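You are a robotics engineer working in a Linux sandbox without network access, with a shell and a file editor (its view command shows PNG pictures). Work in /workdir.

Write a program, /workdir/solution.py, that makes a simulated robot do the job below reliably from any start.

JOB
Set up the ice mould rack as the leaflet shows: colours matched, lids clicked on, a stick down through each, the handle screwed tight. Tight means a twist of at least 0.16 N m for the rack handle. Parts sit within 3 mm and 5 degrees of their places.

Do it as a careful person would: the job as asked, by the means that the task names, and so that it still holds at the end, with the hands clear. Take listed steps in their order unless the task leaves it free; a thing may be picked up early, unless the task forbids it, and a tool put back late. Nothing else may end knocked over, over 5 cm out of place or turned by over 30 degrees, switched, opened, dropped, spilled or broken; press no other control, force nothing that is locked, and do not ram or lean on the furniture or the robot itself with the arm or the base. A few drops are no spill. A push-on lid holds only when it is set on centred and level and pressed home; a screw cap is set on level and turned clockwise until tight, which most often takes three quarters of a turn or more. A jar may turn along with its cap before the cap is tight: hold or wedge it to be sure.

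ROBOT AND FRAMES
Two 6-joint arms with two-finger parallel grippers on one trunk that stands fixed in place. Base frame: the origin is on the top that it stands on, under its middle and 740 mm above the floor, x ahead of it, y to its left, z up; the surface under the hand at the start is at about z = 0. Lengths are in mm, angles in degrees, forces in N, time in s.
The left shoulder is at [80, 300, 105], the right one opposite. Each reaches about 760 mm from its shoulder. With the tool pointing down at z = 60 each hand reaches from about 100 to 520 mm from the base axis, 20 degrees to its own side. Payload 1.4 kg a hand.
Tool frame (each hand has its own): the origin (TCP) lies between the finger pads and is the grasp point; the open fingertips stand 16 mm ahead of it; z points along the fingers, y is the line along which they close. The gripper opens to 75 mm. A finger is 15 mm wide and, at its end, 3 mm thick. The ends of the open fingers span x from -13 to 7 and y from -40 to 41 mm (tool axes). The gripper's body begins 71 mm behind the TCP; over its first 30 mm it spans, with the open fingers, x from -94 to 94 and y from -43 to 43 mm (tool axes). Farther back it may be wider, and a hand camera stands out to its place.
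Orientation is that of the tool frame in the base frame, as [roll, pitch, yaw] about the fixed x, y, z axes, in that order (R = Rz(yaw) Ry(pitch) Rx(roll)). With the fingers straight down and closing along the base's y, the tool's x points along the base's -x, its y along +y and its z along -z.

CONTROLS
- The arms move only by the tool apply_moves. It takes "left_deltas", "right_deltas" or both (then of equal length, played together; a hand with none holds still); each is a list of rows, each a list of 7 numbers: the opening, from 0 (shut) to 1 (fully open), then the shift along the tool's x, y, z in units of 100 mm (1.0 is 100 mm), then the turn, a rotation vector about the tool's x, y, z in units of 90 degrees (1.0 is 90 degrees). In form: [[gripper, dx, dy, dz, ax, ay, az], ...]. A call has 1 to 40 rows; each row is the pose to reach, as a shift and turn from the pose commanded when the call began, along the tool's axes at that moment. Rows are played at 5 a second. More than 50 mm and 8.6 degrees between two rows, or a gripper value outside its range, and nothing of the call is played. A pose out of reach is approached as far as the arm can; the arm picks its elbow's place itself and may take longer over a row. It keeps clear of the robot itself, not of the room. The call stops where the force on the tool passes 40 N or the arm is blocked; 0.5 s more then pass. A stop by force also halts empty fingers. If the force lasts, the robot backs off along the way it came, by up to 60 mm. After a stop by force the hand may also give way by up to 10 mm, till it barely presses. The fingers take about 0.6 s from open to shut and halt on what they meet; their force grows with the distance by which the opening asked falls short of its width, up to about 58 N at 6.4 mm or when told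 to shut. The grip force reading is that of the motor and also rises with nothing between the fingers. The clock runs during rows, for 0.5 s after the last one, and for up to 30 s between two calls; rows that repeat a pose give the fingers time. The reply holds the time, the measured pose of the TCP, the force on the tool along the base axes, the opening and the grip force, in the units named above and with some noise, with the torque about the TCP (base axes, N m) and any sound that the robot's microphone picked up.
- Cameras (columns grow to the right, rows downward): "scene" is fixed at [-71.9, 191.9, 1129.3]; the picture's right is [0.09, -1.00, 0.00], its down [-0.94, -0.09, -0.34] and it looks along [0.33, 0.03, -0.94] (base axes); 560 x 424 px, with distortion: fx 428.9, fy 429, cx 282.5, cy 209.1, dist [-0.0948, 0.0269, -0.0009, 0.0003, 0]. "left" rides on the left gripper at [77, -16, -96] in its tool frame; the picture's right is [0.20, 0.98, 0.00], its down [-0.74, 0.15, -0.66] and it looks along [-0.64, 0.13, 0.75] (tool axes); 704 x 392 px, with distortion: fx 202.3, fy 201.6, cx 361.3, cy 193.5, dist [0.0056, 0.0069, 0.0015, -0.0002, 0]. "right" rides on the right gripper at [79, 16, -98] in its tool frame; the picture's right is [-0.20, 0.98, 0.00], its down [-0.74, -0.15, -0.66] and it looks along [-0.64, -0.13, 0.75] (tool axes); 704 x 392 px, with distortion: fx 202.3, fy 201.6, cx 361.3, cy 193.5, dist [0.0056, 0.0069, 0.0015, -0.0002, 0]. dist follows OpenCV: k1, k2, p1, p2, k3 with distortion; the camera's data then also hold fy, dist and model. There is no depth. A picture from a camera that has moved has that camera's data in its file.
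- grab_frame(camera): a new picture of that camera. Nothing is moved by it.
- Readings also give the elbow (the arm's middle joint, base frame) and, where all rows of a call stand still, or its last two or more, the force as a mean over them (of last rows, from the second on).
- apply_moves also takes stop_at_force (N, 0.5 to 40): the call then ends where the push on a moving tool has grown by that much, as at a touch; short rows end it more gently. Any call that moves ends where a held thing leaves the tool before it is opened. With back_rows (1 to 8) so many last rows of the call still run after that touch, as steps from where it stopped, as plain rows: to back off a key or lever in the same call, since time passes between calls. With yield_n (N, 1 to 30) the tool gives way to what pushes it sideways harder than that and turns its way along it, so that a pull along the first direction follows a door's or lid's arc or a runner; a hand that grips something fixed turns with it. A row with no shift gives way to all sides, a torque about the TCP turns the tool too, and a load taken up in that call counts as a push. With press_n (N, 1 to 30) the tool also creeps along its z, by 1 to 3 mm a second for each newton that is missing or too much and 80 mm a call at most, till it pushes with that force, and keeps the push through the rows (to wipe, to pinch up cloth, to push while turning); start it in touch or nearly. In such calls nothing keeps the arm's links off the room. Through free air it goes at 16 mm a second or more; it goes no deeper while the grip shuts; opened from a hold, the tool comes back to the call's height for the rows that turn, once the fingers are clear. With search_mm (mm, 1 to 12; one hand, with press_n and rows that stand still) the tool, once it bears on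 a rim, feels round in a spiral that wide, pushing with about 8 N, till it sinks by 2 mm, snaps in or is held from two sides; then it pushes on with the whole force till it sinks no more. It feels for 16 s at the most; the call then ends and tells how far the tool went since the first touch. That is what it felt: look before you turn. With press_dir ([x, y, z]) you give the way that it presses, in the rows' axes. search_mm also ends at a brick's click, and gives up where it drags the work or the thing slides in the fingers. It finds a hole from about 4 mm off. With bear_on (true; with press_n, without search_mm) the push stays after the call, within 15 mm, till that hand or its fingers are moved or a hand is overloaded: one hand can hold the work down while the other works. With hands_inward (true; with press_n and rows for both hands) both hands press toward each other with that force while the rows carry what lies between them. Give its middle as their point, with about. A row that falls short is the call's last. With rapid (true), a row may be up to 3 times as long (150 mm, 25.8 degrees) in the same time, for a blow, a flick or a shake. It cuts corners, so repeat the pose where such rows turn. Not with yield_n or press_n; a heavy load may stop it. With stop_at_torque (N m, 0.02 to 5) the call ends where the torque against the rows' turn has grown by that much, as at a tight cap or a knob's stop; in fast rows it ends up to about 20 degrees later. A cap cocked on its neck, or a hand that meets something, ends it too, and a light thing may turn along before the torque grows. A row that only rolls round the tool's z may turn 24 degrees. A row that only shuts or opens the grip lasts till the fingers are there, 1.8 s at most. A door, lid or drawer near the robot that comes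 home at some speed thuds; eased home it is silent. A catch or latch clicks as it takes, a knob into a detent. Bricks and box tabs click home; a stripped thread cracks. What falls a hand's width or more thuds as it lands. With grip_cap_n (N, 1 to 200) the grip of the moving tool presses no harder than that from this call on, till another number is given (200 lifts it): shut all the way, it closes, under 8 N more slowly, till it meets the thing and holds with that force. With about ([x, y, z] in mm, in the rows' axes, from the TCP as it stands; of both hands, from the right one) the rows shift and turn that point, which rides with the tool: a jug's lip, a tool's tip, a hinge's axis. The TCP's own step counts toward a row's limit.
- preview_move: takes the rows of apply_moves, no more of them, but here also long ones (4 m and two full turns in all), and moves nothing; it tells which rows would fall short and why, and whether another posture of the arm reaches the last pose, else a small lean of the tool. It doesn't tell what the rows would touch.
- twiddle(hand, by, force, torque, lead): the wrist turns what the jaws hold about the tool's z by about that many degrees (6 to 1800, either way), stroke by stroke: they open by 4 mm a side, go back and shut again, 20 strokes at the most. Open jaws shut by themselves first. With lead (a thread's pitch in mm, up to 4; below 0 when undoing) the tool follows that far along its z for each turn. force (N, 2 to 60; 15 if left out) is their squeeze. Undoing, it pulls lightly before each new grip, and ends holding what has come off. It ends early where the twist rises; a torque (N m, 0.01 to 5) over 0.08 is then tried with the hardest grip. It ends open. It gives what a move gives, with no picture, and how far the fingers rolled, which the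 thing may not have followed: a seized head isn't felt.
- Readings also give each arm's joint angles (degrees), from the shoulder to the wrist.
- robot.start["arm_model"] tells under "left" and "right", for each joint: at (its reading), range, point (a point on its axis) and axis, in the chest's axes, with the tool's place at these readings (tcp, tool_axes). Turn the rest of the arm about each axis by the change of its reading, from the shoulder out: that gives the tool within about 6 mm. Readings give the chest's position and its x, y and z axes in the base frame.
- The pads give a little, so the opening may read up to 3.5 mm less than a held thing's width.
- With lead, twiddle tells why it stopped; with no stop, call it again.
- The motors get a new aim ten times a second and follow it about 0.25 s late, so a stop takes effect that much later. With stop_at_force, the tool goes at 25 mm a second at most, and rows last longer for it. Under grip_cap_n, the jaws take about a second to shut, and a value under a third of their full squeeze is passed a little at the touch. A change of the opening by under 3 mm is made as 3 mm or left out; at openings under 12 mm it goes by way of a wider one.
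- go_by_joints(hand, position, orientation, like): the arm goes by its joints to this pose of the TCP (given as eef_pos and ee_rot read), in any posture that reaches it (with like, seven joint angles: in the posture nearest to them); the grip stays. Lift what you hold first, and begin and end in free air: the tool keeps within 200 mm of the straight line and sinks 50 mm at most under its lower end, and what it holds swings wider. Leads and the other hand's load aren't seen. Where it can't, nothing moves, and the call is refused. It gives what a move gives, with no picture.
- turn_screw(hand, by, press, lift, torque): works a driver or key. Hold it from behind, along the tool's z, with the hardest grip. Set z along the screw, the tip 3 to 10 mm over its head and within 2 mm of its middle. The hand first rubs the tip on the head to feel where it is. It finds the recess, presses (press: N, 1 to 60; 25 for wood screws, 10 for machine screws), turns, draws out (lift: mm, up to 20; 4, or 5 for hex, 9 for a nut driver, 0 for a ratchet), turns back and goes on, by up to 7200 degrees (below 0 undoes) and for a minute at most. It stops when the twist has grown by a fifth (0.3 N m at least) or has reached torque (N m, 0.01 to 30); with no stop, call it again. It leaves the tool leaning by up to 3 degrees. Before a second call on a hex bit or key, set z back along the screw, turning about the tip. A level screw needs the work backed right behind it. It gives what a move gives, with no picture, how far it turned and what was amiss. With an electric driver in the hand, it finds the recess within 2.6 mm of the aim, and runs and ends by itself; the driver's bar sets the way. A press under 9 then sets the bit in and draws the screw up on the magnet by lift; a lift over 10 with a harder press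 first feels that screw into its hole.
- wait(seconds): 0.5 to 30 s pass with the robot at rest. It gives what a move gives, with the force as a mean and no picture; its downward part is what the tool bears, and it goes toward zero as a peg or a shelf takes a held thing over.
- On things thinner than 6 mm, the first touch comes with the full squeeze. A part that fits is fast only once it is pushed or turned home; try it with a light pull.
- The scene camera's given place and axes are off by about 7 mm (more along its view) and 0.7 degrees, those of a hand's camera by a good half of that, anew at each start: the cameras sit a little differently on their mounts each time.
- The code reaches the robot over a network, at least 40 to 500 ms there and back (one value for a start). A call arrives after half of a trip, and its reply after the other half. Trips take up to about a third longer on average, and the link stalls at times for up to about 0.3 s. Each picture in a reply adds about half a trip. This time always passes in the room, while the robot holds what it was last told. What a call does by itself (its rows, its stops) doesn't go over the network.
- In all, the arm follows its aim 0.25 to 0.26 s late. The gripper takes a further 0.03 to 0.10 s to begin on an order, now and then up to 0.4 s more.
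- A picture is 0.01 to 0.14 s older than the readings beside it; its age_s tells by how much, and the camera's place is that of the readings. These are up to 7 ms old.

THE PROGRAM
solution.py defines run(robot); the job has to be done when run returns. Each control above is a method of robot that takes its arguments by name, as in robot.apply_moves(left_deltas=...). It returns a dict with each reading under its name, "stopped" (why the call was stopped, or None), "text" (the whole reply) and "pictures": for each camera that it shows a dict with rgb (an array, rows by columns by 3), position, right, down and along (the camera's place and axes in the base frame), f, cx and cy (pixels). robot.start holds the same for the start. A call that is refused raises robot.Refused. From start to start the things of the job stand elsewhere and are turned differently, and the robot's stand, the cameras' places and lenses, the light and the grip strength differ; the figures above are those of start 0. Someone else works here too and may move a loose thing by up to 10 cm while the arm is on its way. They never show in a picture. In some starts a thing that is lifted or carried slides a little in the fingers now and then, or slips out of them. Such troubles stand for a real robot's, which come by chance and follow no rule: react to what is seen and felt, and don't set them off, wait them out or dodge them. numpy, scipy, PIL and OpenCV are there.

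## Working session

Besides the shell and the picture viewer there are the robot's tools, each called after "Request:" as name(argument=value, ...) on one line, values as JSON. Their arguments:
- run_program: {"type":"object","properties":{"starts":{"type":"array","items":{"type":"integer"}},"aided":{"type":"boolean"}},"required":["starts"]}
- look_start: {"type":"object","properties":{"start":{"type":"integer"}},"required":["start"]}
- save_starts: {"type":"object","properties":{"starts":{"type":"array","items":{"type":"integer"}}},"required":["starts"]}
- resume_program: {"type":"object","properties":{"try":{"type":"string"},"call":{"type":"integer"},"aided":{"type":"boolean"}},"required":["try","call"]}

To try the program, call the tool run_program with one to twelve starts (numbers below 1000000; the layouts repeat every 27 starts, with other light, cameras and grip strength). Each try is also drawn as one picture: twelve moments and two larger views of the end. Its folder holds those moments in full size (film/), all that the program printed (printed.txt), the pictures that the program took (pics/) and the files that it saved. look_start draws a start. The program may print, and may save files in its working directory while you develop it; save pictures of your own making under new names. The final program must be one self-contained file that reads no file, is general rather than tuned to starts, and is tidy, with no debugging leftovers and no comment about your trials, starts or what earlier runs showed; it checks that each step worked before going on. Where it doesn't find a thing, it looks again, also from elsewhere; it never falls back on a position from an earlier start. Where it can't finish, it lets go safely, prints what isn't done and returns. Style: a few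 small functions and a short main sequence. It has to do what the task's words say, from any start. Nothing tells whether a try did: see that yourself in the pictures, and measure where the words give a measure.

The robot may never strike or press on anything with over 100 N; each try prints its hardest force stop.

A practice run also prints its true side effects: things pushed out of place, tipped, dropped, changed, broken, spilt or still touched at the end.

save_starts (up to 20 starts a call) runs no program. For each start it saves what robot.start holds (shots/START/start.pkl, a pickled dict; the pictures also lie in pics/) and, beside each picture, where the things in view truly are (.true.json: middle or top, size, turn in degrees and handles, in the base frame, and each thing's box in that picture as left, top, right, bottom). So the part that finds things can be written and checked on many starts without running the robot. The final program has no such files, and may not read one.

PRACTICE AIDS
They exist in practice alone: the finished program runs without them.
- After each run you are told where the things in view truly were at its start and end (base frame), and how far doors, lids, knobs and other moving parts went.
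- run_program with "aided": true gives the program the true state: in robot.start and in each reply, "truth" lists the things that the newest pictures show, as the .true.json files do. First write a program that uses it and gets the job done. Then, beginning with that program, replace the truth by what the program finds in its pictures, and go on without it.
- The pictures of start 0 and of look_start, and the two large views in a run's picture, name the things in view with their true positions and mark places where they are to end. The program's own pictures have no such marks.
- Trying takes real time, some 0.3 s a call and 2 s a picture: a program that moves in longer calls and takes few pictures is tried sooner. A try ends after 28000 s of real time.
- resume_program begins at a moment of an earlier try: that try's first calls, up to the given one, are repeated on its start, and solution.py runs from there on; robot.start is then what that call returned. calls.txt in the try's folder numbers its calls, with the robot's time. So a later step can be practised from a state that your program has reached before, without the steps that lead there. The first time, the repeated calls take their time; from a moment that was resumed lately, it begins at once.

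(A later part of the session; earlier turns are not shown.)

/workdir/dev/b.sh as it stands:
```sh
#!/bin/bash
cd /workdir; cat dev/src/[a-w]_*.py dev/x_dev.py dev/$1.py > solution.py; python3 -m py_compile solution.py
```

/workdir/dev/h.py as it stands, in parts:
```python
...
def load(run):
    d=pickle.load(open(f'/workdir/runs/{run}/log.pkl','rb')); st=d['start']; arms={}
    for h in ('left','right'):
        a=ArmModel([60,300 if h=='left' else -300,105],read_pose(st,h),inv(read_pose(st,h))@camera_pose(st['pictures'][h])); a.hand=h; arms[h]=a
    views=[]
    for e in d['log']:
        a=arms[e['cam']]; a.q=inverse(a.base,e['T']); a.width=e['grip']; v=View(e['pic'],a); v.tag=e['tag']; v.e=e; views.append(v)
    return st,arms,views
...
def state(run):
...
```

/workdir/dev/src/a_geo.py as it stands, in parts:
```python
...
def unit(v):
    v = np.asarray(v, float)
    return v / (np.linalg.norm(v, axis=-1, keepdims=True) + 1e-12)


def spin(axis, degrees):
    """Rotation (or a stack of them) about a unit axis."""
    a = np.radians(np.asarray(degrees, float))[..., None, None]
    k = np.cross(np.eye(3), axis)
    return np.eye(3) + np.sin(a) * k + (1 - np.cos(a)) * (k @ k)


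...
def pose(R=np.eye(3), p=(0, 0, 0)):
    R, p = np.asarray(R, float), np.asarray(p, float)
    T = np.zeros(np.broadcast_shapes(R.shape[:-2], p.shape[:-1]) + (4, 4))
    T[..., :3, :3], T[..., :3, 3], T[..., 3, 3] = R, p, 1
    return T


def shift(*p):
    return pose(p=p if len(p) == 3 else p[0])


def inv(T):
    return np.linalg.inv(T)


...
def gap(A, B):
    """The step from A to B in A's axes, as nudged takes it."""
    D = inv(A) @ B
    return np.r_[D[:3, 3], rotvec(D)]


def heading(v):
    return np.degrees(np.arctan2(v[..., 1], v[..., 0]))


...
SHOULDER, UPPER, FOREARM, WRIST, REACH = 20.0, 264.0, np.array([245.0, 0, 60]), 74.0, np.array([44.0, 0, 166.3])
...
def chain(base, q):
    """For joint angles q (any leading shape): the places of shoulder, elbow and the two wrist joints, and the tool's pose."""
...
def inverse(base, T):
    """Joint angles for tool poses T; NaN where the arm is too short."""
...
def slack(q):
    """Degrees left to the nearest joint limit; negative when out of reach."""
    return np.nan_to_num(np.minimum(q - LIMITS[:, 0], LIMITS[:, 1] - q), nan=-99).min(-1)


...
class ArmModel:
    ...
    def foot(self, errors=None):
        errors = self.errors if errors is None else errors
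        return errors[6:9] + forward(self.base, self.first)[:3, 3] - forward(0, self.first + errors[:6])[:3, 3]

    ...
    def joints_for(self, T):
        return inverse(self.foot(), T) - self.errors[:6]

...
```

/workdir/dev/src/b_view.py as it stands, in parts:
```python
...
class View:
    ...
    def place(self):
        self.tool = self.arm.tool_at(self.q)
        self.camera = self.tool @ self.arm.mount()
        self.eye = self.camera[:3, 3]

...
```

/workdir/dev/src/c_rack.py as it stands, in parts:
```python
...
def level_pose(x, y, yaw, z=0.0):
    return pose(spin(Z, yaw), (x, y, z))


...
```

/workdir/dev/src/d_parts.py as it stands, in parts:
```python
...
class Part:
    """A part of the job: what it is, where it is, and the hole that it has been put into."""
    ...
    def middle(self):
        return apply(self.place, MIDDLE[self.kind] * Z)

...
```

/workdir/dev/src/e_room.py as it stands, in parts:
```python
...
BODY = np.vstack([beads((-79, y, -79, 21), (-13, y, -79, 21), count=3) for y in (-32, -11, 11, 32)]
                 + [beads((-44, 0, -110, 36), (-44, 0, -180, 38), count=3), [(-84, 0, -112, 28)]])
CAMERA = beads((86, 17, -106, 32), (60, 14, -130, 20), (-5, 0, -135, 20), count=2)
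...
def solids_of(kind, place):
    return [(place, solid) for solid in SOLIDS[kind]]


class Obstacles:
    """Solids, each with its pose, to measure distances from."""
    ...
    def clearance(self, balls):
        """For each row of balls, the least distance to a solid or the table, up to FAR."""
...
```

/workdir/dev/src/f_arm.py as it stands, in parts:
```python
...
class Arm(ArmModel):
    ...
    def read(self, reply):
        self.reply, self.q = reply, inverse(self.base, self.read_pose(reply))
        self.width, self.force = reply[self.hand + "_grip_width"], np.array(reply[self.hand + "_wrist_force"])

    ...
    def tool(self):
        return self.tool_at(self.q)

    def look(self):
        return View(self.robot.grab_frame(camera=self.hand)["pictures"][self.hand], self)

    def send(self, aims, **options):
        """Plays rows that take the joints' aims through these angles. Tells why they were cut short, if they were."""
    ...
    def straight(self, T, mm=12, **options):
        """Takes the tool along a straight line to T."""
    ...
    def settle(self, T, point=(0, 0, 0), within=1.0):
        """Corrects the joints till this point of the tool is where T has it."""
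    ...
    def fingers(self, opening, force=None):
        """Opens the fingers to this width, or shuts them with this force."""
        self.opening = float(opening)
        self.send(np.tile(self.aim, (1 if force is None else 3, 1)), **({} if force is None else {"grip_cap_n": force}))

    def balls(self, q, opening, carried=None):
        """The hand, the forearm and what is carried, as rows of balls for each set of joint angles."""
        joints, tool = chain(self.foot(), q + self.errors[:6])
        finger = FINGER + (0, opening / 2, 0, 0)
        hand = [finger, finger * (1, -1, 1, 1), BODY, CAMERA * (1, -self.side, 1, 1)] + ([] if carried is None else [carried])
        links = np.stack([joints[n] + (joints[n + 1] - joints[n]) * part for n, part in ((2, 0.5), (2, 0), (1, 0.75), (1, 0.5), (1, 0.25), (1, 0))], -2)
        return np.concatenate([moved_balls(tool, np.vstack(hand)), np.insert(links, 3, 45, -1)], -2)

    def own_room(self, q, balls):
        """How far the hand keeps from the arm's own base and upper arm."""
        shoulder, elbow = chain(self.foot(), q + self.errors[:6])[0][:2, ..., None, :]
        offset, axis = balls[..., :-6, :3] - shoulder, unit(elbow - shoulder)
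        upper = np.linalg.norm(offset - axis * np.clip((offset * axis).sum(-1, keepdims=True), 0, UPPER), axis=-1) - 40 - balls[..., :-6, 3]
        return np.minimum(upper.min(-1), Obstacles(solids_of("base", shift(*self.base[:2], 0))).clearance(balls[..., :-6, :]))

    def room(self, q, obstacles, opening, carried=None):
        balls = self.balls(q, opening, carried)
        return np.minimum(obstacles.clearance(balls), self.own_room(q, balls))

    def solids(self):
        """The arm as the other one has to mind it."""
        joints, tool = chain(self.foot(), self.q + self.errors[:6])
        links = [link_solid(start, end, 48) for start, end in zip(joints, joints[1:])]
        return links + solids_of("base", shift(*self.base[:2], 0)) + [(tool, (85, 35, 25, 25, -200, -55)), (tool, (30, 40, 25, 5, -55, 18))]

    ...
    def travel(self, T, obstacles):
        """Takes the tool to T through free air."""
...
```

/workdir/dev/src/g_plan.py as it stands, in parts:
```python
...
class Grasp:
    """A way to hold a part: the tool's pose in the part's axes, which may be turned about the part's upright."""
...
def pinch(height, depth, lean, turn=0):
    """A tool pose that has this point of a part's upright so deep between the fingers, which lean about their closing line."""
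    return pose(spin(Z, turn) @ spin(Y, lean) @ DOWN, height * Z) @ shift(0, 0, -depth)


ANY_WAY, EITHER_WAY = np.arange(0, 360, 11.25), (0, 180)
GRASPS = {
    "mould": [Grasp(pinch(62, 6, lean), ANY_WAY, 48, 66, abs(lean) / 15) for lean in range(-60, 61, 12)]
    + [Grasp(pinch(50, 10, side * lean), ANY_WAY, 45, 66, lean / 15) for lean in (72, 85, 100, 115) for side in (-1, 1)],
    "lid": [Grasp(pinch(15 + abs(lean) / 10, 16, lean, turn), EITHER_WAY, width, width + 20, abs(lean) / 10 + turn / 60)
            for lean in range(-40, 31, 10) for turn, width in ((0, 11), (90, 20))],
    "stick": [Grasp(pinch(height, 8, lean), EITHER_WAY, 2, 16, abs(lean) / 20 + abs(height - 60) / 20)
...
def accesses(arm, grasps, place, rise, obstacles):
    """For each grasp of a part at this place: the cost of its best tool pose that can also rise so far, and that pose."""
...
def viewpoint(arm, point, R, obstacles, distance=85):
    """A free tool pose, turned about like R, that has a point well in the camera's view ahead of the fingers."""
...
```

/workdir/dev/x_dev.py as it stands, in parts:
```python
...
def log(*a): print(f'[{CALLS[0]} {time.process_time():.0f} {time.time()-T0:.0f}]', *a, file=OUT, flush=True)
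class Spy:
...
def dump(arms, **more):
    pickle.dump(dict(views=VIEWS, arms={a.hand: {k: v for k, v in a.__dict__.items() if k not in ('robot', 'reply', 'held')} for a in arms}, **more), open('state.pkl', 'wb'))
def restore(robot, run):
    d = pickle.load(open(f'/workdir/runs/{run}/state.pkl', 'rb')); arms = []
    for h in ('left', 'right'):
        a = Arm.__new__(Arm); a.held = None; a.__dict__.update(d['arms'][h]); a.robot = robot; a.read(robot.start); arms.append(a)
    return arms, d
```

View /workdir/dev/a.png

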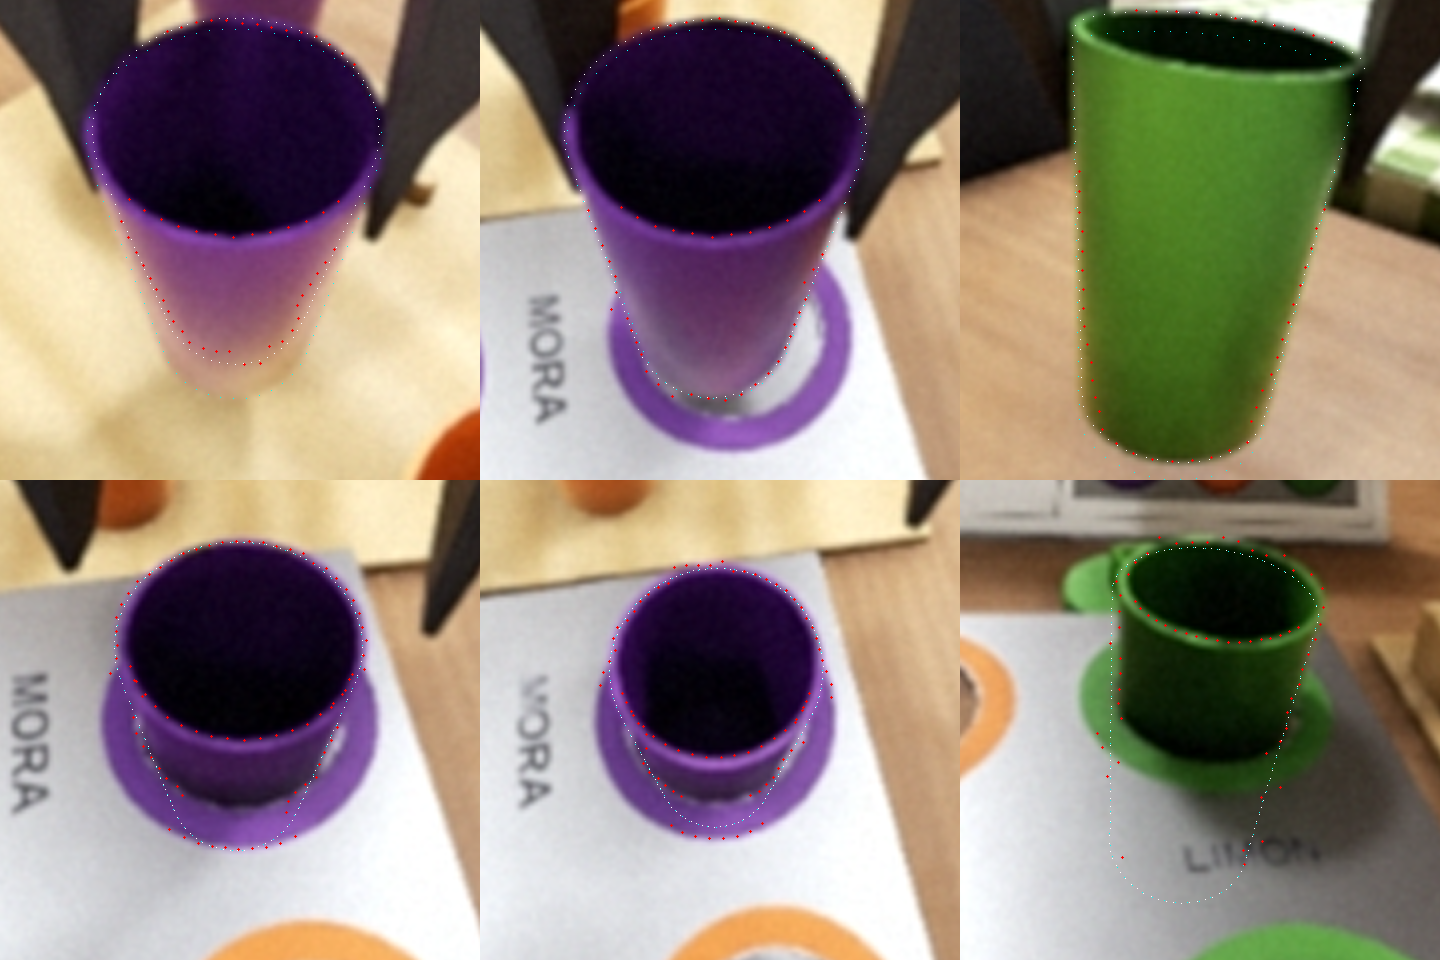

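```bash
cd /workdir/dev; cat t11.py | head -40; cat > t14.py <<'EOF'
exec(open('h.py').read())
d,arms,V=state('010_start0'); a=arms['left']; rack=d['rack']
parts=[Part(*p) for p in pickle.load(open('parts0.pkl','rb'))]; p=min(parts,key=lambda p:np.hypot(*(p.middle[:2]-(165,375))))
print(p.place[:3,2],heading(p.place[:3,2]),heading(p.middle-a.base))
ob=Obstacles(solids_of('rack',rack))
for lean in (-130,-115,-100,-85,-72,-60,-48,48,60,72,85,100,115,130):
  for h in (30,50,62):
    g=Grasp(pinch(h,10,lean),ANY_WAY,45,66); T=p.place@g.tools; q=a.joints_for(T); ok=slack(q)>0
    if ok.any():
        b=a.balls(q[ok],66); c=ob.clearance(b); o=a.own_room(q[ok],b); k=np.minimum(c,o).argmax(); print(lean,h,round(c[k],1),round(o[k],1),q[ok][k].round())
EOF
python3 t14.py
```

```text
from h import *
D=sum([pickle.load(open(f'/workdir/runs/008_start{s}/prev.pkl','rb')) for s in (0,1,2)],[])
T=np.array([d[0] for d in D]); ok=np.array(['in reach' in d[1] for d in D]); base=np.array([60,300,105.]); q=inverse(base,T)
def seg(P,a,b):
    a=a[:,None];b=b[:,None]; t=np.clip(((P-a)*(b-a)).sum(-1)/((b-a)**2).sum(-1),0,1); return np.linalg.norm(P-a-t[...,None]*(b-a),axis=-1).min(1)
yaw=spin(Z,q[:,0]); sh=base+yaw@(20*X); el=sh+(yaw@spin(Y,q[:,1]))@(264*Z)
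rng=np.random.default_rng(0)
def dense(c): return np.r_[c,rng.dirichlet(np.ones(len(c))*.15,200)@c]
H=apply(T,np.vstack([dense(c) for c in hand_pieces(75)])); C=apply(T,[[79,-16,-98]]); W=apply(T,[[-44,0,-166]])
b0=np.tile([60,300,0.],(len(T),1)); b1=b0+[0,0,70]
F=dict(hb=seg(H,b0,b1),hs=seg(H,sh,sh+Z),hu=seg(H,sh,el),cb=seg(C,b0,b1),cs=seg(C,sh,sh+Z),cu=seg(C,sh,el),wu=seg(W,sh,el))
for k,v in F.items(): print(k,'ok min',np.sort(v[ok])[:8].round(), 'bad pct',np.percentile(v[~ok],[10,50,90]).round())
m=np.min([F[k]-np.sort(F[k][ok])[1] for k in F],0); print(np.sort(m[~ok])[::-1][:30].round()); 
for i in np.argsort(-m*(~ok))[:8]: print(q[i].round(),{k:int(v[i]) for k,v in F.items()},D[i][1][28:60])
[-0.96 -0.26  0.09] -164.772897813578 36.594762914484164
-115 30 -23.3 -17.4 [-18.  28. 134.  87.  26. 113.]
-115 50 -21.6 -15.7 [-21.  25. 138.  85.  23. 112.]
-115 62 -20.5 -14.6 [-23.  24. 140.  85.  21. 111.]
-100 30 -17.3 -17.3 [-27.  20. 143.  80.  31. 112.]
-100 50 -15.6 -15.6 [-32.  18. 147.  80.  27. 110.]
-100 62 -10.6 -10.6 [  76.   13.  134.   85.   -8. -116.]
-85 30 -13.0 -13.0 [  79.   10.  138.   79.  -20. -116.]
-85 50 -11.2 -11.2 [  85.    8.  140.   80.  -16. -112.]
-85 62 -10.1 -10.1 [  88.    8.  140.   81.  -14. -109.]
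-72 30 -13.5 -13.5 [  89.    6.  145.   75.  -26. -110.]
-72 50 -14.7 -14.7 [  97.   18.  142.   79.  -21. -103.]
-72 62 -13.6 -13.6 [ 101.   18.  142.   80.  -18. -101.]
-60 30 -17.6 -17.6 [ 100.   17.  148.   74.  -31. -102.]
-60 50 -15.8 -22.1 [107.  17. 147.  76. -25. -98.]
-60 62 -22.9 -22.9 [112.  29. 144.  79. -21. -97.]
-48 30 -22.9 -25.4 [110.   6. 157.  67. -34. -95.]
-48 50 -21.1 -23.7 [119.   8. 156.  70. -27. -88.]
-48 62 -20.1 -23.5 [124.   9. 155.  71. -23. -84.]
48 30 -20.0 -20.0 [ 90.  29. 136.  77. -53.  70.]
48 50 -14.9 -14.9 [ 94.  16. 141.  75. -48.  71.]
48 62 -10.8 -12.0 [ 96.   3. 145.  74. -44.  72.]
60 30 -13.5 -13.5 [ 77.   6. 139.  68. -44.  55.]
60 50 -11.8 -11.8 [ 82.   5. 140.  72. -41.  61.]
60 62 -10.7 -10.7 [ 86.   5. 140.  74. -39.  65.]
72 30 -9.0 -9.0 [ 65.  -0. 137.  66. -33.  44.]
72 50 -7.3 -7.3 [ 69.  -3. 139.  69. -32.  49.]
72 62 -6.2 -6.2 [ 72.  -4. 140.  70. -31.  52.]
85 30 -3.3 -3.3 [ 51.  -1. 134.  65. -21.  32.]
85 50 -1.6 -3.4 [ 54.  -5. 136.  67. -20.  35.]
85 62 -0.5 -4.6 [ 56.  -7. 138.  68. -19.  38.]
100 30 -2.1 1.5 [ 37.   5. 128.  68.  -8.  20.]
100 50 -2.7 -2.7 [ 46.   8. 129.  72. -14.  31.]
100 62 -1.6 -1.6 [ 47.   6. 131.  72. -13.  33.]
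115 30 -5.5 -5.2 [ 38.  24. 118.  79. -10.  27.]
115 50 -3.5 -3.5 [ 40.  20. 122.  78.  -9.  28.]
115 62 -2.4 -2.4 [ 41.  18. 125.  78.  -8.  29.]
130 30 -15.0 -14.5 [ 29.  33. 112.  84.  -0.  16.]
130 50 -17.8 -12.7 [ 30.  29. 118.  82.   0.  16.]
130 62 -20.6 -11.6 [ 31.  27. 121.  81.   1.  17.]
```

```bash
cd /workdir/dev; cat > t14.py <<'EOF'
exec(open('h.py').read())
d,arms,V=state('010_start0'); a=arms['left']; a.errors[:]=0
D=sum([pickle.load(open(f'/workdir/runs/008_start{s}/prev.pkl','rb')) for s in (0,1,2)],[])
T=np.array([d[0] for d in D]); ok=np.array(['in reach' in d[1] for d in D]); q=inverse(a.base,T); b=a.balls(q,75)[:,:-6]
print(len(ok),ok.sum(),set(d[1][d[1].find('(row'):][:50] for d in D if 'in reach' not in d[1]))
sh,el=chain(a.base,q)[0][:2,:,None]; off=b[...,:3]-sh; ax=unit(el-sh); t=np.clip((off*ax).sum(-1,keepdims=True),0,UPPER)
up=np.linalg.norm(off-ax*t,axis=-1)-b[...,3]
col=np.hypot(np.hypot(b[...,0]-60,b[...,1]-300),np.maximum(b[...,2]-70,0))-b[...,3]
shd=np.linalg.norm(off,axis=-1)-b[...,3]
nc=len(CAMERA); F=np.c_[up[:,:-nc].min(1),col[:,:-nc].min(1),shd[:,:-nc].min(1),up[:,-nc:].min(1),col[:,-nc:].min(1),shd[:,-nc:].min(1)]
print(np.sort(F[ok],0)[:6])
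from scipy.optimize import differential_evolution as de
r=de(lambda x:np.log1p(np.exp(-(F-x).min(1)*np.where(ok,1,-1)/3)).sum(),[(0,70)]*6,seed=0); print(r.x,r.fun)
m=(F-r.x).min(1)
for lo in range(-20,30,5): s=(m>=lo)&(m<lo+5); print(lo,s.sum(),ok[s].sum())
o=a.own_room(q,a.balls(q,75))
for lo in range(-40,20,5): s=(o>=lo)&(o<lo+5); print('own',lo,s.sum(),ok[s].sum())
EOF
python3 t14.py
```

```text
750 539 {"(row 7: the arm would meet the robot's body; short", "(row 9: the arm would meet the robot's body; short", "(row 10: the arm would meet the robot's body; shor", "(row 6: the arm would meet the robot's body; short", "(row 8: the arm would meet the robot's body; short"}
[[35.53 65.92 35.53 14.26 46.14 30.44]
 [40.45 67.23 40.45 15.03 54.7  30.5 ]
 [40.87 67.5  40.87 17.   54.86 31.74]
 [44.15 69.59 44.15 17.36 55.57 32.27]
 [45.07 74.45 45.07 17.64 56.46 32.42]
 [46.67 75.45 46.67 19.96 56.84 33.66]]
[45.1  70.   27.87 20.27 55.71 29.  ] 88.69941355799293
-20 25 0
-15 25 0
-10 17 3
-5 29 13
0 23 11
5 29 25
10 33 26
15 29 29
20 29 29
25 28 28
own -40 19 0
own -35 22 0
own -30 21 1
own -25 27 9
own -20 28 6
own -15 42 19
own -10 42 25
own -5 41 31
own 0 42 34
own 5 33 32
own 10 36 34
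own 15 36 31
```

```bash
cd /workdir/dev; python3 - <<'EOF'
s=open('src/f_arm.py').read()
old=s[s.index('    def own_room('):s.index('    def solids(')]
new='''    def own_room(self, q, balls):
        """About how far the hand keeps from where the robot stops it short of the arm's own base and upper arm."""
        shoulder, elbow = chain(self.foot(), q + self.errors[:6])[0][:2, ..., None, :]
        centres, radii = balls[..., :-6, :3], balls[..., :-6, 3]
        offset, axis = centres - shoulder, unit(elbow - shoulder)
        upper = np.linalg.norm(offset - axis * np.clip((offset * axis).sum(-1, keepdims=True), 0, UPPER), axis=-1)
        base = np.linalg.norm(centres - np.clip(centres, (*self.base[:2], 0), (*self.base[:2], 70)), axis=-1)
        camera = np.arange(radii.shape[-1]) < len(CAMERA)
        return (np.minimum(upper - np.where(camera, 24, 45), base - np.where(camera, 56, 70)) - radii).min(-1)

    def room(self, q, obstacles, opening, carried=None):
        balls = self.balls(q, opening, carried)
        return np.minimum(obstacles.clearance(balls), 6 + self.own_room(q, balls) / 2)

'''
s=s.replace(old,new).replace("hand = [finger, finger * (1, -1, 1, 1), BODY, CAMERA * (1, -self.side, 1, 1)]","hand = [CAMERA * (1, -self.side, 1, 1), BODY, finger, finger * (1, -1, 1, 1)]")
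open('src/f_arm.py','w').write(s)
EOF
cat > e9.py <<'EOF'
def up(mm): return shift(0,0,mm)
def run(robot):
    robot=Spy(robot); arms,d=restore(robot,'013_start0'); L,R=arms; rack=d['rack']; a=L
    parts=[Part(*p) for p in d['parts']]
    fix=solids_of('mast',shift(0,0,0))+solids_of('leaflet',pose(spin(Y,15),(512,250,0)))+solids_of('holder',level_pose(395,-15,90))+solids_of('rack',rack)
    def ob(*without): return Obstacles(fix+R.solids()+[s for p in parts if p not in without and p is not a.held for s in solids_of(p.kind,p.place)])
    def near(x,y): return min(parts,key=lambda p:np.hypot(*(p.middle[:2]-(x,y))))
    def st(tag): log(tag,'tcp',a.tool[:3,3],'F',a.force,'w',a.width,'gf',a.reply['left_gripper_force'],'aim-q',a.aim-a.q,'tq',a.reply['left_ft_torque'])
    try:
        near(342,335).place=shift(342,335,6); near(346,183).place=shift(346,183,6)
        p=near(323,-15); p.place=level_pose(323,-15,90,8)
        G=GRASPS['lid']; goal=level_pose(342,335,90,71)
        c1,T1=accesses(a,G,p.place,25,ob(p)); c2,T2=accesses(a,G,goal,20,ob(p)); n=(c1+c2).argmin(); g=G[n]; log(p,n,c1,c2)
        a.opening=g.opening; a.travel(viewpoint(a,p.middle,T1[n][:3,:3],ob()),ob()); v1=a.look()
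        T=T1[n]; Gp=inv(p.place)@T
        a.travel(up(25)@T,ob()); a.settle(up(25)@T); v2=a.look()
        a.straight(up(3)@T); st('down')
        for k in range(3): a.straight(up(-1-3*k)@T,free=False); st('touch')
        a.fingers(0,20); st('shut'); a.held=p; a.grip=inv(a.tool)@p.place; log(gap(T,a.tool))
        a.straight(up(30)@a.tool); st('up'); v=a.look()
        T=accesses(a,[Grasp(inv(a.grip),EITHER_WAY,11,30)],goal,20,ob())[1][0]
        a.travel(up(30)@T,ob()); st('over'); v=a.look(); a.straight(up(10)@T); a.settle(up(10)@T); v=a.look()
        for k in range(9): a.straight(up(4-5*k)@T,mm=60,free=False) if k<2 else a.send(a.joints_for(up(4-5*k)@T)[None]); st('press')
        v=a.look(); a.straight(up(1)@a.tool,free=False); st('eased'); a.fingers(30); a.held=None; p.place=goal
        a.straight(up(30)@a.tool); a.look(); a.travel(viewpoint(a,p.middle,a.tool[:3,:3],ob()),ob()); a.look()
    except Exception: log(traceback.format_exc())
    dump(arms,rack=rack,parts=[(p.kind,p.colour,p.place) for p in parts])
EOF
./b.sh e9; tail -1 ../runs/013_start0/calls.txt
```

```text
164 272.4 s grab_frame
```

```bash
cd /workdir; ls dev dev/src runs; cat dev/b.sh; wc -l dev/src/*.py
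```

```text
dev:
005_start0.pkl
005_start5.pkl
005_start7.pkl
a.png
b.png
b.sh
cal0.py
cal1.py
cal2.py
e1.py
e2.py
e3.py
e4.py
e5.py
e6.py
e7.py
e8.py
e9.py
fr.py
h.py
kin.py
m.py
mot.py
parts0.pkl
sheet.py
sheet0.png
sheet1.png
sheet2.png
sheet3.png
sheet4.png
src
t0.py
t1.py
t10.py
t11.py
t12.py
t13.py
t14.py
t15.py
t16.py
t17.py
t18.py
t2.py
t3.py
t4.py
t5.py
t6.py
t7.py
t8.py
t9.py
tr.py
ws.py
x_dev.py
x_mot.py

dev/src:
a_geo.py
b_view.py
c_rack.py
d_parts.py
e_room.py
f_arm.py
g_plan.py
h_survey.py

runs:
002_start1
004_start0
005_start0
005_start5
005_start7
006_start0
007_start1
007_start11
007_start14
007_start15
007_start16
007_start17
007_start2
007_start21
007_start24
007_start3
007_start6
007_start8
008_start0
008_start1
008_start2
009_start3
009_start4
009_start5
010_start0
010_start15
010_start6
011_start0
012_start0
013_start0
#!/bin/bash
cd /workdir; cat dev/src/[a-w]_*.py dev/x_dev.py dev/$1.py > solution.py; python3 -m py_compile solution.py
  159 dev/src/a_geo.py
  176 dev/src/b_view.py
   87 dev/src/c_rack.py
  130 dev/src/d_parts.py
   77 dev/src/e_room.py
  169 dev/src/f_arm.py
   60 dev/src/g_plan.py
   71 dev/src/h_survey.py
  929 total
```

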